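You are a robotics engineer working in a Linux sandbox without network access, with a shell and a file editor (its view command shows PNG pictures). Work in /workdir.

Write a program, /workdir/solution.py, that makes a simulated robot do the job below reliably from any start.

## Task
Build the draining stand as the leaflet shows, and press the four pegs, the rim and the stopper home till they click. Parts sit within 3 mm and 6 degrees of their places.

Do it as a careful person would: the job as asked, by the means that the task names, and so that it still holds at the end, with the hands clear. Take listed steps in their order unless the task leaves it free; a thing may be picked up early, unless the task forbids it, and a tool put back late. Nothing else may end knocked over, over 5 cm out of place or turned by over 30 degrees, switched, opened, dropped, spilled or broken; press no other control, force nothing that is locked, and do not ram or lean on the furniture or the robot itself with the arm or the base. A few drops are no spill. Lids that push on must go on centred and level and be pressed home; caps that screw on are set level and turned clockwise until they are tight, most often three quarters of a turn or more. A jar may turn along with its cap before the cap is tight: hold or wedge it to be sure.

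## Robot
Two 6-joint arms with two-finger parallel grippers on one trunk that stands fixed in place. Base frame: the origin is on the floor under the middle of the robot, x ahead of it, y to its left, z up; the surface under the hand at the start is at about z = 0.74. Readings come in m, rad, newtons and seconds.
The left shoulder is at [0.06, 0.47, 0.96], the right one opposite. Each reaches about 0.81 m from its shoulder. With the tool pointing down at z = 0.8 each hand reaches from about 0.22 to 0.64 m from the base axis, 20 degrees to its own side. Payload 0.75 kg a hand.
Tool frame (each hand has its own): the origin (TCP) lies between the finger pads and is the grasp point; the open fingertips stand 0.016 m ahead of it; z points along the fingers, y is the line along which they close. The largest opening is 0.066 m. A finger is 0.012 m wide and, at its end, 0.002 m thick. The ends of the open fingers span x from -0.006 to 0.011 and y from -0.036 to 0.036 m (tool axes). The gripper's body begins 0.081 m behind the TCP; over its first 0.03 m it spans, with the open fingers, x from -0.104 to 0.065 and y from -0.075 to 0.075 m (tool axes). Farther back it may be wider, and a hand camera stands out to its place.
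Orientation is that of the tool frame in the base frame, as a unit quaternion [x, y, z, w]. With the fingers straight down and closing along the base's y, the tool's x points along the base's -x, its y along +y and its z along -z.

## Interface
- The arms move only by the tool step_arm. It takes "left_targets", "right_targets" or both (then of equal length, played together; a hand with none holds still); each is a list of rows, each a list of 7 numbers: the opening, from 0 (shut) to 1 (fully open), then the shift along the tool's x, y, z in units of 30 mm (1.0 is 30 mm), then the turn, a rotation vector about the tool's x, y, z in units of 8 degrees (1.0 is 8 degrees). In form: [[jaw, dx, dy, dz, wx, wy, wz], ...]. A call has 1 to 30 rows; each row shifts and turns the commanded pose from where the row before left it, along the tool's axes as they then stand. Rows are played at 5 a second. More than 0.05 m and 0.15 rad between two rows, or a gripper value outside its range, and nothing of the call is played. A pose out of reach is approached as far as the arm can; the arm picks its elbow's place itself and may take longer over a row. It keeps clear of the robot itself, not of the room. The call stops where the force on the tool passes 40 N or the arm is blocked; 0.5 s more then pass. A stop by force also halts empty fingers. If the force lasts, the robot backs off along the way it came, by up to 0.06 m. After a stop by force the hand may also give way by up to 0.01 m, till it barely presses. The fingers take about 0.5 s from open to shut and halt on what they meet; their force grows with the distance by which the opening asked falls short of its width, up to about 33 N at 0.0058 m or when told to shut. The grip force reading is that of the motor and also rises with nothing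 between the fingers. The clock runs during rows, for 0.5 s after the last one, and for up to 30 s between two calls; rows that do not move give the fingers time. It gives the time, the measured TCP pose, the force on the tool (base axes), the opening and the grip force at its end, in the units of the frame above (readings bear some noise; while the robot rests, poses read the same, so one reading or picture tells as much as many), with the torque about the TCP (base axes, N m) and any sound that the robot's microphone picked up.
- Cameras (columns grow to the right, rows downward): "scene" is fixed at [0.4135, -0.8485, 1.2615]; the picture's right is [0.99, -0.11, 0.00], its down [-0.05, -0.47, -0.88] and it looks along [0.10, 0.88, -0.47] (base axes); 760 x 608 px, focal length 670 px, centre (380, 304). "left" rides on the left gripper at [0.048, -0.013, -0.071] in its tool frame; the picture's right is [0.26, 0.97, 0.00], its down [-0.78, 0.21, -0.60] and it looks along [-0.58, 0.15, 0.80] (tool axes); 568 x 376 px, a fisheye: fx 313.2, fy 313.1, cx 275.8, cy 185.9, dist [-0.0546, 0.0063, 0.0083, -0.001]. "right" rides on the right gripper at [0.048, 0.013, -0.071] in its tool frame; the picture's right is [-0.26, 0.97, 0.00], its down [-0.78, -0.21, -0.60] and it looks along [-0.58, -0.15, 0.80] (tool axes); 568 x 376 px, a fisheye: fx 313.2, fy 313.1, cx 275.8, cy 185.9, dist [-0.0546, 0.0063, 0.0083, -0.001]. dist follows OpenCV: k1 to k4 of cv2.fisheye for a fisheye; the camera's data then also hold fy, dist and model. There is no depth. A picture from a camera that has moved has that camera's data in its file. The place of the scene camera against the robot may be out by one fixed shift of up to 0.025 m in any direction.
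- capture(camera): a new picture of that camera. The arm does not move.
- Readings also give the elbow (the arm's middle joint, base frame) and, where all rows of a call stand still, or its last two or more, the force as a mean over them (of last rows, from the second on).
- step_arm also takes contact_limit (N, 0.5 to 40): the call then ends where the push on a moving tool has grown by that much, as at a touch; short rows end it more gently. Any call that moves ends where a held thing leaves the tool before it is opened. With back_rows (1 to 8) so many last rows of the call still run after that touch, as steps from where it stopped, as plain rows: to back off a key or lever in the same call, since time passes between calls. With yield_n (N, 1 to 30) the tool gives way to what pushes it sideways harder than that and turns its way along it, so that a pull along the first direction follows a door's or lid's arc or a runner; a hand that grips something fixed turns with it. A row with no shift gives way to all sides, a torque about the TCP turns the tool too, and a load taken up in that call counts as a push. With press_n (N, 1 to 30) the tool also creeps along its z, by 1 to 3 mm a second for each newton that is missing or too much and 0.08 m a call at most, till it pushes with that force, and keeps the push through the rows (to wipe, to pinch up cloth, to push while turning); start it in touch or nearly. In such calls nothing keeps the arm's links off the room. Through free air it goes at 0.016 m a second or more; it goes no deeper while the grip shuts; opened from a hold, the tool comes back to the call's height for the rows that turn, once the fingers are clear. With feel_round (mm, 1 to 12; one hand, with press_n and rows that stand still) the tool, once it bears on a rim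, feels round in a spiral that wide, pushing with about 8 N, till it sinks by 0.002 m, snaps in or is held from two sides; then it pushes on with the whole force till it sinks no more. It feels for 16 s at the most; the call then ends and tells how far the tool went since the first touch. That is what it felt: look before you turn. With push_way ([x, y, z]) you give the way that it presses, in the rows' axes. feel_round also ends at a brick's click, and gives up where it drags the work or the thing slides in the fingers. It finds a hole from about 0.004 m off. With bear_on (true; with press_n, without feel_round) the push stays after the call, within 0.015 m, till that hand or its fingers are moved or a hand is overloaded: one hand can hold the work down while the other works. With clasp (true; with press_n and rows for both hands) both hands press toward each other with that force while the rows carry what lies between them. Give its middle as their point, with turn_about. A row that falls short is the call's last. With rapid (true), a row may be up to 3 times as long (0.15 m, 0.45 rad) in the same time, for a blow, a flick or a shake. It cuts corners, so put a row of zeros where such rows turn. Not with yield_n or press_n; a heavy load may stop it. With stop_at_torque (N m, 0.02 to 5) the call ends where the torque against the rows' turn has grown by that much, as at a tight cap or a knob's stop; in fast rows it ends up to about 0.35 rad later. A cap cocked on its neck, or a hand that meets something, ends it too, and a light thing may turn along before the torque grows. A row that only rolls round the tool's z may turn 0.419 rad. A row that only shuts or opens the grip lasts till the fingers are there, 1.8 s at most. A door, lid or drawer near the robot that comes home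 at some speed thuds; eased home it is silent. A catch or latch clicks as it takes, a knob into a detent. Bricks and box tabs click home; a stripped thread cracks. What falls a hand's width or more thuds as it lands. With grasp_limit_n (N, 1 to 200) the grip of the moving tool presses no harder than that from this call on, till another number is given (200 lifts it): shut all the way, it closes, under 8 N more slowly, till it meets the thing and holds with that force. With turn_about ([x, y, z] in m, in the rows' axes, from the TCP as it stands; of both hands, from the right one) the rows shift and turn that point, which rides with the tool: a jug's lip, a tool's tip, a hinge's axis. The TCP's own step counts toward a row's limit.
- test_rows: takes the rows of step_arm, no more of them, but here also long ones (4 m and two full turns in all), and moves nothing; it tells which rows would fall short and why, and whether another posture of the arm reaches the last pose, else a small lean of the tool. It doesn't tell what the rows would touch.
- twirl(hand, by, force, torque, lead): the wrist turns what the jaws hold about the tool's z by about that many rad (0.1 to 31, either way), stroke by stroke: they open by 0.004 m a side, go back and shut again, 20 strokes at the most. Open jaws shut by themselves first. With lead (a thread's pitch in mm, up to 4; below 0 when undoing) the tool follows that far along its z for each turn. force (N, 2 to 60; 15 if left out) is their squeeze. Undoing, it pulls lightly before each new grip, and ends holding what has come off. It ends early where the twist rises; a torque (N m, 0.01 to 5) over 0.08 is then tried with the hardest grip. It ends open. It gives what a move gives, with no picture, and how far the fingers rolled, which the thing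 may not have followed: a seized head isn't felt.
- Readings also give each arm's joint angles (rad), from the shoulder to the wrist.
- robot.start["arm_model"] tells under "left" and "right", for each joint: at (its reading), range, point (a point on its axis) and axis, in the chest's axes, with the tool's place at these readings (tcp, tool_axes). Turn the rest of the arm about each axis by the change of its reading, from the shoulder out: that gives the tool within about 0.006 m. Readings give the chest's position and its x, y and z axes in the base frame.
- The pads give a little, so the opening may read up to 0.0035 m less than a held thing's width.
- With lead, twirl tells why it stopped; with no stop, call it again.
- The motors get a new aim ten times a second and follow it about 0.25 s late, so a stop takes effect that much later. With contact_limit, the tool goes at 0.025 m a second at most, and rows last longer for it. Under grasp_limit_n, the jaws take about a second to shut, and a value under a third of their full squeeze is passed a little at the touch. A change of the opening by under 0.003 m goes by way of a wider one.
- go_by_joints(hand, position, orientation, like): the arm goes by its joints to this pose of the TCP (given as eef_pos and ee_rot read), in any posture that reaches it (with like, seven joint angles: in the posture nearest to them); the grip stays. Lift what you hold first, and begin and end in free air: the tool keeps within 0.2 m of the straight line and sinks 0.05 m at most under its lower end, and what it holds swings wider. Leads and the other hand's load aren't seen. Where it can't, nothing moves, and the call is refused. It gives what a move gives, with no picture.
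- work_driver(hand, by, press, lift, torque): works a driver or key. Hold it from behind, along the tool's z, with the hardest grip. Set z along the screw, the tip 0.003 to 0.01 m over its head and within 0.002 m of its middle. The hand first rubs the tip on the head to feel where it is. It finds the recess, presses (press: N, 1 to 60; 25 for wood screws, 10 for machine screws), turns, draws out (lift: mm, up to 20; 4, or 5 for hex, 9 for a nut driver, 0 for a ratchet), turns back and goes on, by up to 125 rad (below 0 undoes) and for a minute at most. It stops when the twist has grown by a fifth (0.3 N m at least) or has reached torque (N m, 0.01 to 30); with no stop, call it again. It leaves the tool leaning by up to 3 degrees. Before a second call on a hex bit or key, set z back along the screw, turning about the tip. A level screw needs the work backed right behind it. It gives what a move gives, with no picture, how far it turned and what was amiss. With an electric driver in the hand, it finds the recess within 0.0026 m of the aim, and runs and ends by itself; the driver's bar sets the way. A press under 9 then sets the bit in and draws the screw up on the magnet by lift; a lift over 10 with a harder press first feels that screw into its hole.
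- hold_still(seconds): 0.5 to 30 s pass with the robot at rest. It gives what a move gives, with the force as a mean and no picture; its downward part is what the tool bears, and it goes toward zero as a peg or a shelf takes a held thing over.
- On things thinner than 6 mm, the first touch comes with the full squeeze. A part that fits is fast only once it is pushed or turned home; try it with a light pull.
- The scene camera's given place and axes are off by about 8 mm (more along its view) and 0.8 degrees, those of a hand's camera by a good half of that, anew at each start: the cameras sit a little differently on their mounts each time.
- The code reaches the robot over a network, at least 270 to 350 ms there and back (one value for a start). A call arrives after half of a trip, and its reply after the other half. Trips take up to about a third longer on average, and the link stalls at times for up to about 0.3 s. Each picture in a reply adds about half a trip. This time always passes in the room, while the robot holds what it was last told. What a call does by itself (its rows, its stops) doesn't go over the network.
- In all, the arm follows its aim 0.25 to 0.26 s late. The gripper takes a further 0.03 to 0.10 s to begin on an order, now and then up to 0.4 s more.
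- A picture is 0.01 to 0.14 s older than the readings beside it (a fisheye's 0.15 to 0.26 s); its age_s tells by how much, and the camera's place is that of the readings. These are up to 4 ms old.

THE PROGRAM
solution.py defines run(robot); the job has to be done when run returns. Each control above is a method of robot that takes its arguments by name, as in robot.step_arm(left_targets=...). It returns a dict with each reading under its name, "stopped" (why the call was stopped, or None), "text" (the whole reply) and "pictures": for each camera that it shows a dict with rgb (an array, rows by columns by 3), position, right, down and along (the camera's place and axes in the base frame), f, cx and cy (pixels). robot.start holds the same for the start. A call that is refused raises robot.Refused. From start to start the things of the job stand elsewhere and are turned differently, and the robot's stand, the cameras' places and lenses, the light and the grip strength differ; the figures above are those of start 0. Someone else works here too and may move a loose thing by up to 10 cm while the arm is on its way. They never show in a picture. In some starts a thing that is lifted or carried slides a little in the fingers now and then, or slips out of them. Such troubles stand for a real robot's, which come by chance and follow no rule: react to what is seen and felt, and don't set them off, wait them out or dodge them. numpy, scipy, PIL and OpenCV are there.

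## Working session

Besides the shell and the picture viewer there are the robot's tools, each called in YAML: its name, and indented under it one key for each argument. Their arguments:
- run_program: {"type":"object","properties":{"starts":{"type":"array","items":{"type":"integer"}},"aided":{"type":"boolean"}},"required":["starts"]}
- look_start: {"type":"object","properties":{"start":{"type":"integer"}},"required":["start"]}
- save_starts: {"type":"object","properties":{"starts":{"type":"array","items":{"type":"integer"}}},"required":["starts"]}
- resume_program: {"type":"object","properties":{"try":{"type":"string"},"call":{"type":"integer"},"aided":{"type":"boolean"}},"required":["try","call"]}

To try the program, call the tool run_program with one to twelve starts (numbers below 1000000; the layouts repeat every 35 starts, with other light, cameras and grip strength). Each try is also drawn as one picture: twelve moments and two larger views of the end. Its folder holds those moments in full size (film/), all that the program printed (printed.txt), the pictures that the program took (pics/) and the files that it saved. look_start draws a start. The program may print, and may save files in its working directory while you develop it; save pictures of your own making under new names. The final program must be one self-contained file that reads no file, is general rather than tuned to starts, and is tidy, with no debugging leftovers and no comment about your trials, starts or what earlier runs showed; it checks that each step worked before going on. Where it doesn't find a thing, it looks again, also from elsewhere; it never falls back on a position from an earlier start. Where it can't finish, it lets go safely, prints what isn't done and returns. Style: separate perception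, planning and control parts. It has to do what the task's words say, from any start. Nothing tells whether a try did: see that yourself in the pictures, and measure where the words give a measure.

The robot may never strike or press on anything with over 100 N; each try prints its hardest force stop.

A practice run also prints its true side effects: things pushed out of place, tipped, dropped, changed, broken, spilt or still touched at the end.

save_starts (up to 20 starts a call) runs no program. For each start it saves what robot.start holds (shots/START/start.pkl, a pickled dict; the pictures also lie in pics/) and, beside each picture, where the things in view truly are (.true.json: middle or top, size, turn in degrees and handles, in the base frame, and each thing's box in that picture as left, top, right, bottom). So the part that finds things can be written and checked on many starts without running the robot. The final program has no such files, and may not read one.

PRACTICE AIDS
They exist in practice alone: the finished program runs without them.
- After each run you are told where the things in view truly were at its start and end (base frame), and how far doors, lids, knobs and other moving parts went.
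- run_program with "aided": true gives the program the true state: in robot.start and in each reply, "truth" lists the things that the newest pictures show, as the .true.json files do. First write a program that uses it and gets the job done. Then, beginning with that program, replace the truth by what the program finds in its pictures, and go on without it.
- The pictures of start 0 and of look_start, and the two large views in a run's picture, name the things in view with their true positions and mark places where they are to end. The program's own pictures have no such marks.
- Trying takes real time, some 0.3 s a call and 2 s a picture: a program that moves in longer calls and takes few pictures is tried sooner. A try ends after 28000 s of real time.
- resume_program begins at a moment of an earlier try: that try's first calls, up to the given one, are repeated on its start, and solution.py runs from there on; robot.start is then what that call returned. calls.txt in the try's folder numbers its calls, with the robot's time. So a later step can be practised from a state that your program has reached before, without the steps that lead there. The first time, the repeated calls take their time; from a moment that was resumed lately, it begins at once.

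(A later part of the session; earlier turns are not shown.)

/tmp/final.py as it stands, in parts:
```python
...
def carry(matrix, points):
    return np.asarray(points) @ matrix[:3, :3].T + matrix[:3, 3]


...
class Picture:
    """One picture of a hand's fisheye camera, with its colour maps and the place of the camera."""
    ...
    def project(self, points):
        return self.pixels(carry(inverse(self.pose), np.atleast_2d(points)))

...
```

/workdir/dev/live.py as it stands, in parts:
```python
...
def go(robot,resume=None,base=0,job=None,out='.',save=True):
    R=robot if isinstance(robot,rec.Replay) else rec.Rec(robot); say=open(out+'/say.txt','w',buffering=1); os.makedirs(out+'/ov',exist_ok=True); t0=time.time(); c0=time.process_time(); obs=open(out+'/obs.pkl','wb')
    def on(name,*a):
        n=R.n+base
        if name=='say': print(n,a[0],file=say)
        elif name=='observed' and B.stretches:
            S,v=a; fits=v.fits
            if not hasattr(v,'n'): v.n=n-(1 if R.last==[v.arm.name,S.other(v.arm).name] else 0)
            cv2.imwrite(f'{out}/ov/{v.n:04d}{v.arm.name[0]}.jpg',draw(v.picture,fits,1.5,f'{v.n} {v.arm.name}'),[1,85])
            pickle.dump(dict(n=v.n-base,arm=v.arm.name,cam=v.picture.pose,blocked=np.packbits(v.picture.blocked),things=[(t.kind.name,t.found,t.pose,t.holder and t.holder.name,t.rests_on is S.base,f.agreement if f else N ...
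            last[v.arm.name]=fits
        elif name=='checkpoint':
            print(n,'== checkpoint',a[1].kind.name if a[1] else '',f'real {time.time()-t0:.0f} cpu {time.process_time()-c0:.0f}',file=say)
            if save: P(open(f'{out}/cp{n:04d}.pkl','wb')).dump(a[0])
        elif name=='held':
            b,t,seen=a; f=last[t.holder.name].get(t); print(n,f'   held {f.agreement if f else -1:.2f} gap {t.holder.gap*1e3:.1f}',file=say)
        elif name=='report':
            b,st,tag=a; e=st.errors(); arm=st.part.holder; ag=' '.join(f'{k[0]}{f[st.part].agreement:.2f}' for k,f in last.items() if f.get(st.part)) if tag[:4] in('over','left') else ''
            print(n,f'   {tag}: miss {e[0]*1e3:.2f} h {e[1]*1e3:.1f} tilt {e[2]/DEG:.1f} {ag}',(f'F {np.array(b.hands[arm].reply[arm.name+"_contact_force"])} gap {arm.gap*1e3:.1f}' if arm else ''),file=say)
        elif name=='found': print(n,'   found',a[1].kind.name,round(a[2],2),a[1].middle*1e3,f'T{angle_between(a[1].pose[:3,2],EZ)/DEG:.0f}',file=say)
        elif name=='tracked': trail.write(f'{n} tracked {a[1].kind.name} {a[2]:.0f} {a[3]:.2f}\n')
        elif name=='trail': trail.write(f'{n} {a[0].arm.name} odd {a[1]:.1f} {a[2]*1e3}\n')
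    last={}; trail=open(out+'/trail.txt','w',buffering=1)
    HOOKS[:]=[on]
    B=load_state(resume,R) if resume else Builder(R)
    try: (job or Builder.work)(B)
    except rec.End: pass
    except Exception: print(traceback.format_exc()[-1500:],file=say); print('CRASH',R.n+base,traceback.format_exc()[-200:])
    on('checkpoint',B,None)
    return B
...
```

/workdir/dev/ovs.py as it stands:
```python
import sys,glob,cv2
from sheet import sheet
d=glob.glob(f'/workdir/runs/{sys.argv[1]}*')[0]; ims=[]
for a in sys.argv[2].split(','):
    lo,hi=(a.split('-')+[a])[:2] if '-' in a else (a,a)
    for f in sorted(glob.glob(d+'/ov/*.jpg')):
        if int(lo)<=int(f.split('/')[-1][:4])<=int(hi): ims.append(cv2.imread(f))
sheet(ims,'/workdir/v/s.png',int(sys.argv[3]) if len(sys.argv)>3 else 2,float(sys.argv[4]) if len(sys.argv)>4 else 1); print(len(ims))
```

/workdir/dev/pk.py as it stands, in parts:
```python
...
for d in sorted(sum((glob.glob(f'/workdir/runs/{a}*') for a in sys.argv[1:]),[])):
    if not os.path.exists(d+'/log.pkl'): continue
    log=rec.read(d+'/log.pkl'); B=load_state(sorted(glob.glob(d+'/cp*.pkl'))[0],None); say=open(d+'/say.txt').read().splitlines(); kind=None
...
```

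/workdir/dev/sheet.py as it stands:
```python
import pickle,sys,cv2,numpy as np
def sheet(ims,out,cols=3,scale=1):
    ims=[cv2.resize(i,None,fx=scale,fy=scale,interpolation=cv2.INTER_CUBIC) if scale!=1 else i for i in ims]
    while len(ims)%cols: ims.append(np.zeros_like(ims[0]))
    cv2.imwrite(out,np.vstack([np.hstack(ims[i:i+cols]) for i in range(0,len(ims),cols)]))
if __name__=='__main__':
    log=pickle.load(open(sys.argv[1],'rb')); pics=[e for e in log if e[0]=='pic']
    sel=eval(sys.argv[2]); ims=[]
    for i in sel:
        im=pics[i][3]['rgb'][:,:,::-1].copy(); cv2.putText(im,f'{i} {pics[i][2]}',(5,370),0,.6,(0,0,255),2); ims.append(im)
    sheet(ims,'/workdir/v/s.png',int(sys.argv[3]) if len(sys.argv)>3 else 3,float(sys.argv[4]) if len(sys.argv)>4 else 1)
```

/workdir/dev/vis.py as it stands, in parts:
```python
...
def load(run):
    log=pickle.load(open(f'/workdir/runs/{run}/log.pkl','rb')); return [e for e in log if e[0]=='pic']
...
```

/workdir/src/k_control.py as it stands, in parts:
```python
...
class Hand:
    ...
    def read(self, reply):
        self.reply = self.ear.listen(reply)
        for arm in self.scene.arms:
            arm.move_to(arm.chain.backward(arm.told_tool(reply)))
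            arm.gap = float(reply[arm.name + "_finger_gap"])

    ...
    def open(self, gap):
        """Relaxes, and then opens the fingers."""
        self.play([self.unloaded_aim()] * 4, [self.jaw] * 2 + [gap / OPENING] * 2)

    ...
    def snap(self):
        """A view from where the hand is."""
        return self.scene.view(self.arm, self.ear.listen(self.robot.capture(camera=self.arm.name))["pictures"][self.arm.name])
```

```bash
cd /workdir/dev; grep -H "base shift\|aside\|hauled" ../runs/020_start*/say.txt | cut -c9-140 | grep -v "shift \[-*0\. -*0\. -*0\.\]"; grep -v "settle\|aligned\|press " ../runs/020_start134/say.txt | cut -c1-150 | head -170
```

```text
020_start105/say.txt:34 base shift [-49.66   0.     0.  ]
020_start105/say.txt:46    hauled [491.12  70.4  752.17] -89.2
020_start105/say.txt:216 base shift [-0.  0.  0.]
020_start105/say.txt:236  aside sleeve to [ 435.5  -283.37  780.33] yaw -120
020_start105/say.txt:313 base shift [ -0. -30.   0.]
020_start105/say.txt:323    hauled [485.97  44.75 752.32] -88.7
020_start107/say.txt:34 base shift [-49.64   0.     0.  ]
020_start107/say.txt:34  aside peg bar to [382.17 288.15 752.  ] yaw 90
020_start107/say.txt:60    hauled [475.13  21.53 752.18] -88.8
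020_start107/say.txt:344 base shift [-0.  0.  0.]
020_start107/say.txt:424 base shift [-0.  0.  0.]
020_start110/say.txt:34 base shift [-49.01   0.     0.  ]
020_start110/say.txt:34  aside peg bar to [435.29 466.67 740.  ] yaw 0
020_start110/say.txt:59    hauled [479.35  23.1  752.16] -88.8
020_start110/say.txt:85 base shift [-0.  0.  0.]
020_start110/say.txt:227 base shift [-0.  0.  0.]
020_start110/say.txt:301 base shift [-0.  0.  0.]
020_start111/say.txt:34 base shift [-0.  0.  0.]
020_start111/say.txt:198 base shift [-0.  0.  0.]
020_start111/say.txt:287 base shift [-0.  0.  0.]
020_start112/say.txt:34 base shift [-98.96   0.     0.  ]
020_start112/say.txt:34  aside peg bar to [ 535.96 -266.33  752.  ] yaw 90
020_start112/say.txt:48  aside rail to [391.33 284.98 752.  ] yaw 90
020_start112/say.txt:74    hauled [481.2   15.53 752.19] -89.0
020_start112/say.txt:236 base shift [-0.  0.  0.]
020_start112/say.txt:294  aside stopper to [ 446.17 -195.37  764.  ] yaw -120
020_start112/say.txt:302  aside stopper to [ 446.12 -195.45  764.  ] yaw -120
020_start112/say.txt:338 base shift [-0.  0.  0.]
020_start114/say.txt:34 base shift [-49.57   0.     0.  ]
020_start114/say.txt:34  aside peg bar to [438.79 291.05 752.  ] yaw 90
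020_start114/say.txt:60    hauled [481.61  22.29 752.22] -88.6
020_start114/say.txt:226 base shift [-0.  0.  0.]
020_start114/say.txt:302 base shift [-0.  0.  0.]
020_start115/say.txt:34 base shift [-0.  0.  0.]
020_start115/say.txt:184 base shift [-0.  0.  0.]
020_start115/say.txt:203  aside sleeve to [ 373.27 -157.64  780.33] yaw 30
020_start115/say.txt:276 base shift [-0.  0.  0.]
020_start118/say.txt:34 base shift [-98.92   0.     0.  ]
020_start118/say.txt:34  aside peg bar to [429.59 303.25 752.  ] yaw 90
020_start118/say.txt:58    hauled [424.22  33.42 752.23] -89.0
020_start118/say.txt:217 base shift [-0.  0.  0.]
020_start118/say.txt:300 base shift [-0.  0.  0.]
020_start119/say.txt:34 base shift [-97.82   0.     0.  ]
020_start119/say.txt:34  aside peg bar to [542.14 507.5  740.  ] yaw 0
020_start119/say.txt:59    hauled [429.95  39.2  752.11] -89.7
020_start119/say.txt:222 base shift [-0.  0.  0.]
020_start119/say.txt:302 base shift [-0.  0.  0.]
020_start120/say.txt:34 base shift [-99.38   0.     0.  ]
020_start120/say.txt:34  aside peg bar to [490.45 561.15 740.  ] yaw 0
020_start120/say.txt:50 base shift [-99.23   0.     0.  ]
020_start120/say.txt:50  aside peg bar to [515.65 561.28 740.  ] yaw 0
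020_start120/say.txt:76    hauled [480.84 116.69 752.23] -88.8
020_start125/say.txt:34 base shift [-98.84   0.     0.  ]
020_start125/say.txt:34  aside peg bar to [443.59 333.65 752.  ] yaw 90
020_start125/say.txt:48  aside rail to [368.74 334.2  752.  ] yaw 90
020_start125/say.txt:73    hauled [431.79  61.56 752.15] -90.4
020_start125/say.txt:225 base shift [-0.  0.  0.]
020_start125/say.txt:319 base shift [-0.  0.  0.]
020_start134/say.txt:34 base shift [-114.18    0.      0.  ]
020_start134/say.txt:34  aside peg bar to [446.03 263.56 752.  ] yaw 90
020_start134/say.txt:49  aside stopper to [ 343.27 -185.83  752.  ] yaw 0
020_start134/say.txt:73    hauled [438.38 -10.99 752.16] 93.5
020_start134/say.txt:123  aside rail to [346.13 264.2  752.  ] yaw 90
020_start134/say.txt:305 base shift [  -0. -130.    0.]
020_start134/say.txt:305  aside stopper to [346.24 164.52 752.  ] yaw 0
020_start134/say.txt:332    hauled [ 448.56 -131.93  752.28] 95.6
020_start134/say.txt:464 base shift [-0.  0.  0.]
020_start134/say.txt:464 base shift [-0.  0.  0.]
020_start134/say.txt:464  aside peg bar to [371.48 138.78 752.  ] yaw 90
020_start134/say.txt:480  aside peg bar to [ 566.71 -437.82  740.  ] yaw 0
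020_start134/say.txt:518 base shift [-0.  0.  0.]
34 stock 0.84 cast [ 0.04 -0.04] [ 0.03 -0.03]
34    found peg bar 0.89 [374.82  15.58 761.89] T0
34    found rail 0.93 [610.07 454.98 748.97] T0
34    found rail 0.93 [375.11 338.22 760.62] T1
34    found sleeve 0.8 [ 491.47 -320.32  794.19] T0
34    found rim 0.85 [ 338.14 -344.55  759.51] T0
34    found grid 0.81 [ 511.18 -398.66  750.27] T19
34    found stopper 0.86 [ 363.64 -115.04  762.02] T0
34 == checkpoint rail real 206 cpu 33
34 base shift [-114.18    0.      0.  ]
34  aside peg bar to [446.03 263.56 752.  ] yaw 90
34  grip peg bar left cost 0.1 (0, 0, np.float64(11.0)) lean 10 gap 45
40    gripped 27.3 of 28.0
42    held 0.73 gap 27.3
42    set down at [446.03 263.56 762.  ] drop 0 unrest 0
49  aside stopper to [ 343.27 -185.83  752.  ] yaw 0
49  grip stopper right cost 0.0 (0, 0, 12) lean 0 gap 41
54    gripped 23.4 of 24
56    held 1.00 gap 23.4
56    set down at [ 343.27 -185.83  762.  ] drop 0 unrest 0
63  grip base right cost 0.8 (0, 97.5, 12.5) lean 10 gap 21
68    gripped 3.7 of 4
73    hauled [438.38 -10.99 752.16] 93.5
73  grip rail left cost 0.8 (0, 0, np.float64(10.0)) lean 30 gap 39
79    gripped 21.2 of 22.0
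81    held 0.91 gap 21.2
83    watch 0.00 -> 0.72
86    over ['base', 'rail']: miss 1.59 h 28.3 tilt 0.5 l0.87 r0.96 F [ 4.6 -5.1 -0.8] gap 21.2
90    pecked: miss 1.00 h 10.5 tilt 0.2  F [-2.2  1.3  0. ] gap 21.2
93    pecked: miss 1.42 h 11.9 tilt 0.5  F [0.5 1.4 0.4] gap 21.2
97    pecked: miss 0.45 h 11.8 tilt 0.4  F [-3.7  3.8  0.7] gap 21.2
98 SETBACK the rail does not enter its seat
101    watch 0.00 -> 0.67
104    over ['base', 'rail']: miss 4.11 h 26.6 tilt 0.4 l0.87 r0.96 F [ 3.4 -3.7 -0.6] gap 21.2
108    pecked: miss 0.70 h 10.0 tilt 0.3  F [-4.6  4.1  0.5] gap 21.2
113    pecked: miss 2.00 h 12.9 tilt 0.7  F [-4.5  4.6  1.6] gap 21.2
118    pecked: miss 0.47 h 6.1 tilt 0.2  F [ 1.4 -2.4 -0.2] gap 21.2
123    left True False rel [-33.72   1.18   7.11]: miss 0.83 h 0.3 tilt 0.1 l0.91 r0.96 
123 == checkpoint rail real 559 cpu 43
123  direct 2.7431407382409985 staged 2.6912096363686757
123  aside rail to [346.13 264.2  752.  ] yaw 90
123  grip rail left cost 1.7 (0, 0, np.float64(16.5)) lean 0 gap 39
130    gripped 21.3 of 22.0
132    held 0.94 gap 21.3
132    set down at [346.13 264.2  761.  ] drop 0 unrest 0
139  grip rail left cost 0.4 (0, 0, np.float64(10.0)) lean 20 gap 39
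144    gripped 21.0 of 22.0
146    held 0.92 gap 21.0
147    watch 0.00 -> 0.59
150    over ['base', 'rail']: miss 0.54 h 28.2 tilt 0.2 l0.97 r0.90 F [-1.4  2.4 -0.2] gap 21.0
152    pecked: miss 0.85 h 7.6 tilt 0.2  F [-6.3  8.7 -0.7] gap 21.0
157    left True False rel [-33.54  72.38   7.22]: miss 0.82 h 0.6 tilt 0.9 l0.95 r0.98 
157 == checkpoint hoop real 680 cpu 57
157  grip hoop left cost 1.9 (0, 0, 86) lean 38 gap 25
159    MOVED hoop holder [ 0.5  -2.48  0.01 -0.   -0.01  0.18] 173 0.47 -> 313 0.87
163    gripped 7.2 of 8
165    held 0.98 gap 7.2
167    watch 0.06 -> 0.94
170    over ['base', 'hoop']: miss 1.74 h 32.2 tilt 0.6 l0.99 r0.90 F [ 4.4 -9.2  1.6] gap 7.1
174    pecked: miss 1.80 h 17.1 tilt 0.7  F [-1.6  4.1  1.4] gap 7.1
177    pecked: miss 0.71 h 9.8 tilt 0.1  F [-0.9  1.6 -0.1] gap 7.1
182    left True False rel [-103.58   37.39    7.62]: miss 0.72 h 0.2 tilt 0.2 l0.83 r0.89 
182 == checkpoint hoop real 777 cpu 64
182  grip hoop left cost 1.6 (0, 0, 86) lean 27 gap 25
184    MOVED hoop [ 0.32  1.47 -1.22  1.14  0.06 -0.42] 55 0.82 -> 66 0.99
187    gripped 7.2 of 8
189    held 0.91 gap 7.1
189 SETBACK the hoop cannot be put in as it is held
189    set down at [396.32 213.79 797.46] drop 0 unrest 89
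196  grip hoop left cost 1.5 (0, 0, 86) lean 33 gap 25
201    gripped 6.9 of 8
203    held 0.98 gap 6.8
208    over ['base', 'hoop']: miss 4.26 h 33.4 tilt 2.8 l0.79 r0.85 F [-5.8 14.3 -2.7] gap 6.8
212    pecked: miss 3.23 h 17.0 tilt 0.9  F [  7.2 -18.6   5.8] gap 6.9
217    pecked: miss 0.68 h 10.3 tilt 0.1  F [-7.7 19.9 -1.1] gap 6.8
222    left True False rel [-75.85  37.18   7.  ]: miss 0.23 h -0.5 tilt 0.2 l0.83 r0.83 
222 == checkpoint hoop real 918 cpu 75
222  grip hoop left cost 1.0 (0, 0, 86) lean 27 gap 25
228    gripped 7.2 of 8
230    held 0.90 gap 7.2
231    watch 0.49 -> 0.70
234    over ['base', 'hoop']: miss 3.44 h 31.4 tilt 2.7 l1.00 r0.90 F [-6.  10.8 -2.1] gap 7.1
238    pecked: miss 0.54 h 8.8 tilt 0.2  F [ 6.2 -9.4  1.8] gap 7.1
243    left True False rel [-47.88  36.74   7.63]: miss 0.44 h 0.3 tilt 0.2 l0.82 r0.88 
243 == checkpoint hoop real 1001 cpu 81
243  grip hoop left cost 0.7 (0, 0, 86) lean 20 gap 25
248    gripped 6.9 of 8
250    held 0.96 gap 6.9
251    watch 0.59 -> 0.52
253    over ['base', 'hoop']: miss 1.26 h 32.9 tilt 0.3 l0.85 r0.90 F [-1.2  1.4 -0.9] gap 6.9
257    pecked: miss 0.70 h 9.0 tilt 0.1  F [  5.5 -10.4   1.2] gap 6.9
262    left True False rel [-19.73  36.7    7.42]: miss 0.44 h 0.1 tilt 0.3 l0.82 r0.92 
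262 == checkpoint hoop real 1053 cpu 85
262  grip hoop left cost 0.4 (0, 0, 86) lean 20 gap 25
267    gripped 6.9 of 8
269    held 0.83 gap 6.9
270    watch 0.31 -> 0.67
273    over ['base', 'hoop']: miss 2.05 h 29.9 tilt 1.3 l0.74 r0.86 F [ 2.  -2.6 -1. ] gap 6.9
277    pecked: miss 1.00 h 9.0 tilt 0.1  F [-5.7 11.3 -2.1] gap 6.9
281    doubted: miss 0.85 h 0.5 tilt 1.3  F [ 4.4 -6.7  0. ] gap 6.9
285    left True False rel [ 8.37 36.14  7.73]: miss 0.67 h 0.5 tilt 0.4 l0.83 r0.94 
285 == checkpoint hoop real 1135 cpu 90
285  grip hoop left cost 0.2 (0, 0, 86) lean 10 gap 25
290    gripped 6.9 of 8
292    held 0.86 gap 6.9
293    watch 0.47 -> 0.70
296    over ['base', 'hoop']: miss 2.12 h 30.1 tilt 0.2 l0.82 r0.93 F [ 4.7 -4.8  1.5] gap 6.9
300    pecked: miss 0.28 h 8.6 tilt 0.2  F [  6.5 -10.4   0.3] gap 6.9
305    left True False rel [36.74 36.14  7.58]: miss 0.59 h 0.1 tilt 0.1 l0.83 r0.96 
305 == checkpoint grid real 1185 cpu 94
305 base shift [  -0. -130.    0.]
305  aside stopper to [346.24 164.52 752.  ] yaw 0
305  grip stopper right cost 1.1 (0, 0, 12) lean 40 gap 41
310    gripped 22.9 of 24
312    held 1.00 gap 22.9
312    set down at [346.24 164.52 762.  ] drop 0 unrest 0
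320  grip base left cost 2.0 (143, 0, 12.5) lean 20 gap 21
327    gripped 3.6 of 4
332    hauled [ 448.56 -131.93  752.28] 95.6
332  grip grid right cost 0.4 (0, 0, 4.8) lean 19 gap 66
337    gripped 47.6 of 49
339    held 0.76 gap 47.4
342    watch 0.00 -> 0.75
346    over ['base', 'grid']: miss 2.08 h 27.0 tilt 1.8 l0.77 r0.64 F [-4.8 -7.4 -1.1] gap 47.1
350    pecked: miss 0.84 h 7.4 tilt 0.1  F [-5.4 -8.5  0.8] gap 47.1
354    left True False rel [103.64  45.6    6.99]: miss 0.84 h 0.2 tilt 0.7 l0.91 r0.79 
354 == checkpoint sleeve real 1373 cpu 103
354  grip sleeve right cost 0.1 (0, 0, 72) lean 0 gap 66
357    MOVED sleeve [ 1.09  0.64 -2.47  0.18 -0.36 -0.  ] 99 0.61 -> 142 0.87
361    gripped 55.8 of 57
363    held 0.66 gap 55.8
366    over ['base', 'sleeve']: miss 3.02 h 28.6 tilt 0.5 l0.93 r0.70 F [2.7 2.6 0.9] gap 55.8
370    pecked: miss 0.50 h 8.3 tilt 0.1  F [-1.  -1.4  0.1] gap 55.8
375    left True False rel [103.69  44.99   4.62]: miss 0.29 h -2.2 tilt 0.3 l0.95 r0.70 
375 == checkpoint rim real 1431 cpu 111
375  grip rim right cost 0.0 (0, 0, 12) lean 10 gap 66
377    watch 0.00 -> 0.44
379    watch 0.00 -> 1.00
381 SETBACK the rim is not where it was
394    found rim 0.86 [ 431.91 -347.25  759.41] T0
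394  grip rim right cost 0.0 (0, 0, 12) lean 0 gap 66
399    gripped 55.7 of 57.6
401    held 0.81 gap 55.7
402    watch 0.00 -> 0.70
402    watch 0.00 -> 0.77
402    watch 0.00 -> 0.83
406    over ['base', 'rim']: miss 2.67 h 21.5 tilt 0.8 l0.63 r0.77 F [ 0.  -0.3 -0.8] gap 55.7
410    pecked: miss 0.79 h 2.9 tilt 0.2  F [-1.1  0.1  0.5] gap 55.7
411    heard snap
415    left True True rel [103.23  44.9   85.05]: miss 0.25 h 0.7 tilt 0.2 l0.84 r0.94 
415 == checkpoint stopper real 1574 cpu 127
415  grip stopper left cost 0.9 (0, 0, 12) lean 30 gap 41
417    TURNED ROUND 24.637817048794282
417    MOVED stopper [ 0.22 -0.33 -1.51 -0.38 -0.11 -0.  ] 30 0.67 -> 47 0.75
417 SETBACK the stopper lies otherwise than it seemed
429    found stopper 0.9 [347.65 163.67 761.97] T0
429  grip stopper left cost 0.9 (0, 0, 12) lean 30 gap 41
431    TURNED ROUND 28.563739348262885
431    MOVED stopper [ 0.03  0.24 -2.7  -0.25 -0.01 -0.  ] 32 0.70 -> 48 0.78
431 SETBACK the stopper lies otherwise than it seemed
443    found stopper 0.96 [347.56 164.2  761.92] T0
443  grip stopper left cost 0.9 (0, 0, 12) lean 30 gap 41
449    gripped 23.0 of 24
451    held 1.00 gap 23.0
453    watch 0.00 -> 0.82
457    over ['base', 'stopper']: miss 2.33 h 25.5 tilt 0.9 l1.00 r1.00 F [10.2 -8.9 -1.1] gap 23.0
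459    pecked: miss 0.22 h 8.3 tilt 0.2  F [-0.1  0.8  1.2] gap 23.0
460    heard snap
464    left True True rel [103.92 -55.13   7.46]: miss 0.44 h 0.7 tilt 0.4 l1.00 r1.00 
464 == checkpoint peg bar real 1739 cpu 151
```

```bash
cd /workdir/dev; grep -B8 -A6 "SETBACK" ../runs/020_start112/say.txt | cut -c1-150; grep -B6 -A6 "SETBACK" ../runs/020_start125/say.txt | cut -c1-150;  grep -B12 -A6 "SETBACK" ../runs/020_start105/say.txt | cut -c1-150; grep -n "TURNED" ../runs/0{18,20}*/say.txt; grep -n "STOPPER\b" ../src/*.py | cut -c1-200; sed -n '/^STOPPER = /,/^$/p' ../src/c_parts.py; python ovs.py 020_start134 417,431,447,451 2 1.0
```

```text
289    pecked: miss 0.94 h 1.8 tilt 0.2  F [9.2 6.  3.2] gap 56.3
290    press 3: miss 0.54 h 0.8 tilt 0.3  F [10.3  6.9 15.4] gap 56.4
294    left True True rel [103.49  44.96  85.41]: miss 0.44 h 1.1 tilt 0.2 r0.82 l0.81 
294 == checkpoint stopper real 1202 cpu 79
294  direct None staged 2.634827107700146
294  aside stopper to [ 446.17 -195.37  764.  ] yaw -120
294  grip stopper right cost 1.4 (0, 0, 12) lean 25 gap 33
296    TURNED ROUND 52.0
296 SETBACK the stopper lies otherwise than it seemed
302    found stopper 0.86 [ 710.03 -381.91  751.9 ] T90
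302  direct None staged 2.8105320732174315
302  aside stopper to [ 446.12 -195.45  764.  ] yaw -120
302  grip stopper right cost 1.6 (0, 0, 12) lean 25 gap 33
306    settle [-0.41 -0.14  1.46]
307    gripped 23.2 of 24
240    pecked: miss 0.28 h 5.8 tilt 0.1  F [-5.8 -7.9  0.5] gap 47.7
244    left True False rel [103.97  44.77   6.7 ]: miss 0.08 h -0.1 tilt 0.8 l0.87 r0.80 
244 == checkpoint sleeve real 1019 cpu 68
244  grip sleeve right cost 0.3 (0, 0, 72) lean 20 gap 66
247    watch 0.00 -> 0.63
250    MOVED sleeve [ 48.18 -17.57  -0.54   0.52   0.58 -38.2 ] 16 0.07 -> 178 0.80
250 SETBACK the sleeve lies otherwise than it seemed
256    found sleeve 0.85 [ 494.55 -162.85  793.4 ] T0
256  grip sleeve right cost 0.3 (0, 0, 72) lean 20 gap 66
260    settle [-0.13 -0.38  0.54]
261    gripped 55.9 of 57
263    held 0.75 gap 55.9
265    watch 0.00 -> 0.71
361    settle [ 0.96 -0.2   0.78]
361    aligned: miss 0.98 h 19.8 tilt 0.4  F [ -7.3 -11.8  -3.3] gap 12.7
362    pecked: miss 4.65 h 14.2 tilt 0.8  F [6.5 9.2 1.2] gap 12.7
364    settle [-0.4  -0.58 -1.07]
365    settle [-0.39 -0.29 -0.56]
365    aligned: miss 0.49 h 18.4 tilt 0.1  F [0.  1.6 0. ] gap 12.7
366    pecked: miss 2.88 h 15.6 tilt 1.0  F [ 8.8 14.5  3.3] gap 12.7
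368    settle [ 1.42 -3.42 -0.35]
369    settle [-0.07 -0.22 -1.69]
370    settle [0.91 2.08 1.72]
370    aligned: miss 2.27 h 20.7 tilt 0.5  F [ 9.1 13.8 -0.8] gap 12.7
371    pecked: miss 3.94 h 15.8 tilt 0.7  F [ -8.  -13.3   2.1] gap 12.7
372 SETBACK the peg does not enter its seat
376    over ['base', 'peg']: miss 5.39 h 29.5 tilt 4.1 l0.94 r1.00 F [ 7.5 11.4  1.3] gap 12.7
377    settle [3.71 1.63 2.77]
378    settle [ 1.01 -1.31 -2.57]
379    settle [ 0.03 -0.67 -1.1 ]
379    aligned: miss 0.67 h 17.9 tilt 0.3  F [-1.6 -1.  -2.6] gap 12.7
380    pecked: miss 0.89 h 11.0 tilt 0.1  F [1.1 2.4 2.3] gap 12.7
../runs/018_start22/say.txt:180:302    TURNED ROUND 52.0
../runs/018_start22/say.txt:188:315    TURNED ROUND 15.610272198915482
../runs/018_start22/say.txt:192:323    TURNED ROUND 36.0
../runs/020_start112/say.txt:184:296    TURNED ROUND 52.0
../runs/020_start134/say.txt:250:417    TURNED ROUND 24.637817048794282
../runs/020_start134/say.txt:255:431    TURNED ROUND 28.563739348262885
../src/c_parts.py:184:STOPPER = Kind("stopper", stopper_shape(), BLACK, 0, (UPRIGHT, ON_SIDE, UPTURNED), (Hold((0, 0, 12), 24, 4),), entry=14, clicks=True)
../src/g_scene.py:271:        kinds = [BASE, MAT, HOOP_HOLDER, PEG_HOLDER, BAR, SLEEVE, RIM, GRID, STOPPER] + [RAIL] * 2 + [HOOP] * 6 + [PEG] * 4
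../src/h_finding.py:155:        period = 2 * np.pi if kind in (HOOP, PEG, STOPPER) and not upright else np.pi
STOPPER = Kind("stopper", stopper_shape(), BLACK, 0, (UPRIGHT, ON_SIDE, UPTURNED), (Hold((0, 0, 12), 24, 4),), entry=14, clicks=True)

3
```

View /workdir/dev/v/s.png

```text
The path /workdir/dev/v/s.png does not exist. Please provide a valid path.
```

```bash
cd /workdir/dev; sed -n '/^def stopper_shape/,/^$/p' ../src/*.py; sed -n 100,348p ../src/h_finding.py; sed -n 176,200p ../runs/018_start22/say.txt | cut -c1-150
```

```text
def stopper_shape(radius=12.0, top=9.6, height=20.0, shoulder=17.6, bore=7.3):
    return Shape([Sweep(circle(36), [(bore, 0), (radius, 0), (radius, shoulder), (top, height), (0, height)], BLACK),
                  Holes([(0, 0, 0)], -EZ, bore, BLACK, weight=0.7)], [Tube(0, radius, 0, shoulder), Tube(0, top, 0, height)])


CELL = 4 * MM
WORK_AREA = (-0.19, 0.37, -0.62, 0.62)      # the table top round the middle of the mat: x from, to, y from, to
VIEW_NOISE = scatter(0.6 * MM, 0.3 * DEG)


class FloorMap:
    """Where, seen from above, several views agree on a colour that no known thing accounts for."""

    def __init__(self, scene, views, height, by_spots, unsure):
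        x0, x1, y0, y1 = WORK_AREA + np.repeat(scene.mat.pose[:2, 3], 2)
        self.cells = np.stack(np.meshgrid(np.arange(x0, x1, CELL), np.arange(y0, y1, CELL), [0.0], indexing="ij"), axis=-1)[:, :, 0]
        self.levels = scene.level(self.cells)
        self.cells[..., 2] = self.levels + height
        points, self.sightings = self.cells.reshape(-1, 3), []
        for view in views:
            picture, eye = view.picture, view.picture.pose[:3, 3]
            pixels = picture.project(points + (22 * MM * unit((eye - points) * (1, 1, 0.3)) if by_spots else 0))
            shown = np.flatnonzero(picture.open_at(pixels) & (unit(points - eye)[:, 2] < -0.3))
            beyond = points[shown] + (points[shown] - eye) * (height / (eye[2] - points[shown, 2]))[:, None]
            shown = shown[~hidden(scene.bodies(scene.mat, None if by_spots else scene.base, *unsure) + scene.surroundings(), eye, beyond, 3 * MM)]
            weight = np.zeros(len(points))
            weight[shown] = np.linalg.norm(points[shown] - eye, axis=1) ** -3
            self.sightings.append((view, pixels.reshape(self.cells.shape[:2] + (2,)), weight.reshape(self.cells.shape[:2])))

    def evidence(self, colour):
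        total, count = 0, 1e-9
        for view, pixels, weight in self.sightings:
            total, count = total + weight * sample(view.coloured(colour), pixels), count + weight
        told = (count > 0.1) & ((colour != WHITE) | (self.levels > TABLE_TOP))
        return np.where(told, total / (count + 8) - 0.3, -0.25).astype(np.float32)


def resting(shape, rotation, x, y, level):
    """The pose in which a thing, so turned, rests on a level with its middle over a point."""
    middle = rotation @ shape.middle
    return pose((x - middle[0], y - middle[1], level - (shape.skin @ rotation[2]).min()), rotation)


def footprint(shape, rotation):
    flat = (shape.skin - shape.middle) @ rotation[:2].T / CELL
    half = int(shape.size / CELL) + 3
    image = np.zeros((2 * half + 1,) * 2, np.uint8)
    cv2.fillConvexPoly(image, cv2.convexHull(np.rint(flat[:, ::-1] + half).astype(np.int32)), 1)
    return image.astype(np.float32)


def guesses(scene, kind, views, unsure=()):
    """Poses in which a loose thing of a kind may lie, with the covariance of each; the unsure things hide nothing."""
    found = []
    for rest in kind.rests:
        height = np.ptp(kind.shape.skin @ rest[2])
        floor = FloorMap(scene, views, 0.6 * height, kind is SLEEVE, unsure)
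        evidence = floor.evidence(kind.colour)
        upright = abs(rest[2, 2]) > 0.9
        period = 2 * np.pi if kind in (HOOP, PEG, STOPPER) and not upright else np.pi
        yaws = [0.0] if kind.round and upright else np.arange(0, period, 7.5 * DEG if kind.shape.size > 0.06 else 30 * DEG)
        prints = [footprint(kind.shape, turn(EZ * yaw) @ rest) for yaw in yaws]
        scores = np.array([cv2.filter2D(evidence, -1, p, borderType=cv2.BORDER_CONSTANT) / p.sum() for p in prints])
        for _ in range(3):
            _, i, k = np.unravel_index(np.argmax(scores), scores.shape)
            order = np.argsort(-scores[:, i, k])[:1 if kind.shape.size > 0.06 else None]
            for n in order if scores[:, i, k].max() > -0.2 else ():
                x, y = floor.cells[i, k, :2]
                found.append((scores[n, i, k], turn(EZ * yaws[n]) @ rest, x, y))
            near = np.linalg.norm(floor.cells[..., :2] - floor.cells[i, k, :2], axis=-1) < 0.03
            scores[:, near | (cv2.warpAffine(prints[order[0]], np.array([[1., 0, k - len(prints[0]) // 2], [0, 1, i - len(prints[0]) // 2]]), near.shape[::-1]) > 0)] = -1
    best = max((score for score, *_ in found), default=0)
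    return [guess for score, rotation, x, y in found if score + 0.3 > 0.6 * (best + 0.3) for guess in supports(scene, kind, rotation, x, y)]


def supports(scene, kind, rotation, x, y):
    """How a thing may rest over a point: flat on the mat or the table, or leaning on the mat's edge."""
    shape = kind.shape
    on_mat = np.mean(scene.level(carry(resting(shape, rotation, x, y, 0), shape.skin)) > TABLE_TOP)
    local = carry(inverse(scene.mat.pose), (x, y, 0))
    beyond = np.abs(local[:2]) - MAT.shape.high[:2]
    shift, yaw = (9 * MM, 12 * DEG) if kind is SLEEVE else (4 * MM, 4 * DEG if shape.size > 0.06 else 12 * DEG)
    flat = [level for level, possible in ((MAT_TOP, on_mat > 0.3), (TABLE_TOP, on_mat < 0.2)) if possible]
    options = [(resting(shape, rotation, x, y, level), lying_flat(shift, yaw, 0.2 * MM, 0.2 * DEG), 1.0) for level in flat]
    if 0 < on_mat < 0.75:
        axis = int(np.argmax(beyond))
        hinge = np.cross(EZ, scene.mat.pose[:3, axis] * np.sign(local[axis]))
        reach = np.ptp(shape.skin @ rotation.T @ np.cross(hinge, EZ))
        for share in (0.95, 0.5):
            tilt = np.arctan2(MAT_TOP - TABLE_TOP, share * reach)
            place = resting(shape, turn(hinge * tilt) @ rotation, x, y, TABLE_TOP)
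            options.append((place, lying_flat(shift, yaw, 1.5 * MM, 0.3 * tilt), 0.9 if beyond.max() > -4 * MM else 0.75))
    return options


def hidden(bodies, eye, points, grown):
    """Which points lie behind some bodies."""
    behind = np.zeros(len(points), bool)
    for shape, place in bodies:
        behind[~behind] = shape.hides(carry(inverse(place), eye), carry(inverse(place), points[~behind]), grown)
    return behind


def strays(scene, view, shape):
    """For each pixel: 1 where it has a shape's colour and nothing known accounts for that, 0 where something does, else -1."""
    picture = view.picture
    coloured = (np.max([view.coloured(colour) for colour in shape.colours], axis=0) > 0.5) & (picture.blocked == 0)
    rows, columns = np.nonzero(cv2.dilate(coloured.astype(np.uint8), np.ones((3, 3))))
    ends = picture.on_level(np.c_[columns, rows], TABLE_TOP)
    alike = [body for body in scene.bodies() if body[0].colours & shape.colours] + scene.surroundings()
    image = np.full(coloured.shape, -1, np.float32)
    image[rows, columns] = (carry(inverse(scene.mat.pose), ends)[:, 0] > TABLE_FRONT) & ~hidden(alike, picture.pose[:3, 3], ends, 2.5 * MM)
    return image


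class Cloud:
    """Where in the space over the table several views agree on stray colours of a shape."""

    def __init__(self, scene, views, shape):
        x0, x1, y0, y1 = WORK_AREA + np.repeat(scene.mat.pose[:2, 3], 2)
        self.corner = np.array([x0, y0, TABLE_TOP + CELL / 2])
        size = (np.array([x1 - x0, y1 - y0, 0.13]) / CELL).astype(int)
        images, votes = [strays(scene, view, shape) for view in views], np.zeros(size, np.uint8)
        for view, image in zip(views, images):
            pixels = 2 * np.argwhere(image[::2, ::2] > 0)[:, ::-1]
            for layer in range(size[2]):
                cells = np.rint((view.picture.on_level(pixels, self.corner[2] + layer * CELL) - self.corner) / CELL).astype(int)
                votes[tuple(cells[np.all((cells >= 0) & (cells < size), axis=1)].T)] += 1
        cells = np.argwhere(votes >= 2)
        self.points, total, count = self.corner + cells * CELL, np.zeros(len(cells)), 1
        for view, image in zip(views, images):
            pixels = view.picture.project(self.points)
            told = view.picture.open_at(pixels)
            told[told] = ~hidden(scene.bodies(), view.picture.pose[:3, 3], self.points[told], 0)
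            column, row = np.rint(pixels * told[:, None]).astype(int).T
            total, count = total + told * image[row, column], count + told * np.abs(image[row, column])
        self.strengths, evidence = np.maximum(total / count, 0), np.zeros(size, np.float32)
        evidence[tuple(cells.T)] = self.strengths
        self.blurred = {blur: ndimage.gaussian_filter(evidence, blur) for blur in (0.5, 1.5)}

    def at(self, points, blur):
        return ndimage.map_coordinates(self.blurred[blur], np.moveaxis((points - self.corner) / CELL, -1, 0), order=1)


def fallen_guesses(scene, kind, views):
    """Poses in which a fallen thing may lie, on whatever it has landed; the search anneals from many attitudes at once."""
    shape, cloud, random = kind.shape, Cloud(scene, views, kind.shape), np.random.default_rng(0)
    if cloud.strengths.max(initial=0) < 0.4:
        return []
    skin = random.choice(shape.skin, 50)
    inner, outer = (skin + depth * shape.outward(skin) - shape.middle for depth in (-2 * MM, 7 * MM))
    tilts = np.arange(0, min(angle_between(kind.rests[-1][:, 2], EZ) + 46 * DEG, 181 * DEG), 45 * DEG)
    attitudes = np.array([about_z(yaw * DEG) @ about_x(tilt) for tilt in tilts for yaw in range(0, 360, 30)])
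    turns = np.repeat(attitudes[:, None], 200, axis=1)
    anchors = random.choice(cloud.points, turns.shape[:2], p=cloud.strengths ** 3 / np.sum(cloud.strengths ** 3))
    middles = anchors - np.einsum("aijk,aik->aij", turns, random.choice(inner, turns.shape[:2]))
    each = np.arange(len(attitudes))[:, None]
    for spread in 0.72 ** np.arange(9):
        filled, around = (cloud.at(middles[:, :, None] + probes @ np.swapaxes(turns, 2, 3), 1.5 if spread > 0.3 else 0.5).mean(axis=2)
                          for probes in (inner, outer[::2]))
        straying = np.linalg.norm(turns - attitudes[:, None], axis=(2, 3)) / np.sqrt(2)
        scores = (filled - 0.4 * around) / (1 + 0.5 * straying ** 2)
        order = np.argsort(-scores, axis=1)[:, np.arange(100) % 5]
        best = scores.max(axis=1), turns[each, order][:, 0], middles[each, order][:, 0]
        noise = random.standard_normal(order.shape + (6,)) * spread * (np.arange(100) >= 5)[:, None]
        turns = Rotation.from_rotvec(0.25 * noise[..., 3:].reshape(-1, 3)).as_matrix().reshape(order.shape + (3, 3)) @ turns[each, order]
        middles = middles[each, order] + 0.2 * shape.size * noise[..., :3]
    places = pose(best[2] - best[1] @ shape.middle, best[1])
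    scores = best[0] * [1 - 0.15 * ramp(unrest(kind, place), 0, 30 * DEG) for place in places]
    chosen = []
    for k in np.argsort(-scores)[:np.sum(scores > 0.7 * scores.max())]:
        if len(chosen) < 16 and not any(same_pose(kind, places[k], other) for other in chosen):
            chosen.append(places[k])
    return [(place, scatter(3 * MM, min(6 * MM / shape.size, 14 * DEG)), 0.97) for place in chosen]


def unrest(kind, place):
    """By what angle a pose differs from the ways in which a thing lies on a level surface."""
    return min(abs(angle_between(place[:3, 2], EZ) - angle_between(rest[:, 2], EZ)) for rest in kind.rests)


def same_pose(kind, a, b):
    """Whether two poses of a thing are about alike."""
    limit = min(8 * MM / kind.shape.size, 20 * DEG)
    return norm(carry(a, kind.shape.middle) - carry(b, kind.shape.middle)) < 6 * MM and angle_between(a[:3, 2], b[:3, 2]) < limit \
        and (kind.round or abs(a[:3, 0] @ b[:3, 0]) > np.cos(limit))


def trial(scene, thing, place, covariance, views):
    """Fits a guess to several views in turn: the pose that comes of it, and the share and the number of its edges that are found."""
    others, covariance = scene.bodies(*scene.riders(thing)), thing.play(covariance, place=place) + thing.spin(place, 7 * DEG)
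    for view in views[:3]:
        fit = align(view.picture, thing.shape, place, covariance + FIT_NOISE, others, view.blobs)
        if fit and fit.agreement > 0.25:
            softened = np.linalg.solve(np.eye(6) + fit.information @ VIEW_NOISE, fit.information)
            place, covariance = fit.pose, np.linalg.inv(np.linalg.inv(covariance + FIT_NOISE) + 0.3 * softened)
    fits = [fit for fit in (refine(view.picture, thing.shape, place, place, VIEW_NOISE, others, (3, 2)) for view in views) if fit]
    return place, sum(fit.agreement * fit.share for fit in fits) / (sum(fit.share for fit in fits) + 0.15), tally(fits)[0]


def best_views(scene, thing, place, views, count):
    def worth(view):
        return shown_edges(view.picture, thing.shape, place, scene.bodies(*scene.riders(thing)))[1] / norm(view.picture.pose[:3, 3] - place[:3, 3])
    return sorted(views, key=worth, reverse=True)[:count]


def best_guess(scene, thing, candidates, views):
    """The score, the fitted pose and the covariance of the candidate that the views bear out best."""
    best, most = (0.0, None, None), 0.0
    for place, covariance, liking in candidates:
        chosen = best_views(scene, thing, place, views, 4)
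        fitted, agreement, found = trial(scene, thing, place, covariance, chosen)
        hook('trial', scene, thing, place, fitted, agreement * liking, chosen)  # DEV
        if agreement * liking * found ** 0.35 > most and not scene.taken(thing, fitted):
            best, most = (agreement * liking, fitted, covariance), agreement * liking * found ** 0.35
    return best


def toppling_way(before, middle):
    """Where the axis of a thing is likely to point after a fall from a pose: as it did, or else with its upper end ahead."""
    return before[:3, 2] + 0.5 * before[2, 2] * unit((middle - before[:3, 3]) * (1, 1, 0))


def find_loose(scene, thing, views, least, further=()):
    """Looks for a lost thing in some views, anywhere on the table and at some further guesses; it must score the least to be found."""
    score, place, covariance = best_guess(scene, thing, [*further, *guesses(scene, thing.kind, views)], views)
    if score > least:
        before = thing.pose
        thing.expect(place, thing.play(np.minimum(covariance, scatter(2 * MM, 3 * DEG)), place=place) + thing.spin(place, 2 * DEG), scene.mat)
        thing.toppled |= bool(abs(place[2, 2]) < 0.9)
        if thing.kind is SLEEVE and place[:3, 2] @ toppling_way(before, thing.middle) < 0:
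            thing.turn_over()
    hook('found', scene, thing, score)  # DEV
    return thing.found


def find_fallen(scene, thing, views, least, hints):
    """Looks for a lost thing on the table, on other things and at some likely poses."""
    likely = [(place, scatter(3 * MM, 4 * DEG), 1.0) for place in hints]
    return find_loose(scene, thing, views, least, likely + fallen_guesses(scene, thing.kind, views))


def find_carrier(scene, thing, views):
    """Looks for the base or a holder anywhere on the table, and moves the parts on it along; tells whether it was found."""
    candidates = [(thing.pose, lying_flat(5 * MM, 2 * DEG), 1.0)]
    for place, _, _ in guesses(scene, thing.kind, views, scene.riders(thing)):
        yaw = yaw_of(thing.pose) + wrap(yaw_of(place) - yaw_of(thing.pose), np.pi)
        candidates.append((flat_pose(*place[:2, 3], scene.level(place[:3, 3]), yaw), lying_flat(8 * MM, 4 * DEG), 1.0))
    score, place, _ = best_guess(scene, thing, candidates, views)
    if score > 0.4:
        scene.shake(scene.riders(thing), lying_flat(2 * MM, 1 * DEG), place @ inverse(thing.pose))
    hook('found', scene, thing, score)  # DEV
    return score > 0.4
295    press 3: miss 1.33 h 1.2 tilt 0.3  F [ 3.2  4.7 14.2] gap 55.9
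299    left True True rel [104.05  44.71  85.65]: miss 1.08 h 1.4 tilt 0.4 l0.88 r0.98 
299 == checkpoint stopper real 1097 cpu 101
299  grip stopper right cost 0.0 (0, 0, 12) lean 0 gap 41
302    TURNED ROUND 52.0
302 SETBACK the stopper lies otherwise than it seemed
308    found stopper 0.95 [ 492.31 -424.14  749.72] T179
308  direct None staged 2.4277908586522603
308  aside stopper to [ 463.9 -318.2  764. ] yaw -150
308  grip stopper right cost 1.2 (0, 0, 12) lean 46 gap 41
312    settle [-1.04  0.21  0.11]
313    gripped 23.0 of 24
315    TURNED ROUND 15.610272198915482
315    MOVED stopper [ 0.77 -6.24 -0.67 -4.13  0.49 -0.03] 22 0.67 -> 27 0.90
315    held 0.90 gap 23.0
315    set down at [ 458.9  -309.54  764.  ] drop 8 unrest 0
323    TURNED ROUND 36.0
323  grip stopper right cost 1.1 (0, 0, 12) lean 45 gap 41
328    settle [-0.11  0.51 -0.31]
329    gripped 23.1 of 24
331    held 0.92 gap 23.1
334    watch 0.00 -> 0.39
338    over ['base', 'stopper']: miss 3.54 h 28.7 tilt 0.4 l0.82 r1.00 F [ -5.2 -14.5   0.5] gap 23.2
339    settle [ 0.13  1.03 -1.32]
340    settle [0.15 1.68 0.34]
```

```bash
cd /workdir/dev; cat ovs.py; ls -la v/s.png ../v/s.png 2>&1; cat > q.py <<'EOF'
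from live import *
import sys
out=[]
for run,n in (('020_start134',417),('020_start134',431),('020_start134',445),('020_start112',296),('018_start22',302),('018_start22',315),('018_start22',323),('020_start112',304)):
    d='/workdir/runs/'+run; log=rec.read(d+'/log.pkl')
    f=open(d+'/obs.pkl','rb'); o=None
    while True:
        try: x=pickle.load(f)
        except EOFError: break
        if x['n']==n: o=x
    if o is None: print('none',run,n); continue
    pic=Picture(log[n][2]['pictures'][o['arm']]); pic.pose=o['cam']; t=[t for t in o['things'] if t[0]=='stopper'][0]
    c=pic.project(carry(t[2],STOPPER.shape.middle)[None])[0].astype(int); im=np.pad(log[n][2]['pictures'][o['arm']]['rgb'],((50,50),(50,50),(0,0)))[c[1]:c[1]+100,c[0]:c[0]+100]
    im=(255*np.clip(im/120.,0,1)**0.8).astype(np.uint8)
    im=cv2.resize(im[:,:,::-1],(330,330),interpolation=cv2.INTER_CUBIC); cv2.putText(im,f'{run[-6:]} {n}',(5,20),0,0.6,(0,255,255),1); out.append(im)
while len(out)%4: out.append(out[0]*0)
cv2.imwrite('/workdir/v/s.png',np.vstack([np.hstack(out[i:i+4]) for i in range(0,len(out),4)]))
EOF
python q.py
```

```text
import sys,glob,cv2
from sheet import sheet
d=glob.glob(f'/workdir/runs/{sys.argv[1]}*')[0]; ims=[]
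for a in sys.argv[2].split(','):
    lo,hi=(a.split('-')+[a])[:2] if '-' in a else (a,a)
    for f in sorted(glob.glob(d+'/ov/*.jpg')):
        if int(lo)<=int(f.split('/')[-1][:4])<=int(hi): ims.append(cv2.imread(f))
sheet(ims,'/workdir/v/s.png',int(sys.argv[3]) if len(sys.argv)>3 else 2,float(sys.argv[4]) if len(sys.argv)>4 else 1); print(len(ims))
ls: cannot access 'v/s.png': No such file or directory
-rw-r--r-- 1 agent agent 1465293 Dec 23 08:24 ../v/s.pngTraceback (most recent call last):
  File "/workdir/dev/q.py", line 12, in <module>
    pic=Picture(log[n][2]['pictures'][o['arm']]); pic.pose=o['cam']; t=[t for t in o['things'] if t[0]=='stopper'][0]
  File "/workdir/src/d_camera.py", line 19, in __init__
    self.height, self.width = self.rgb.shape[:2]
    ^^^^^^^^^^^^^^^^^^^^^^^
ValueError: not enough values to unpack (expected 2, got 1)
```

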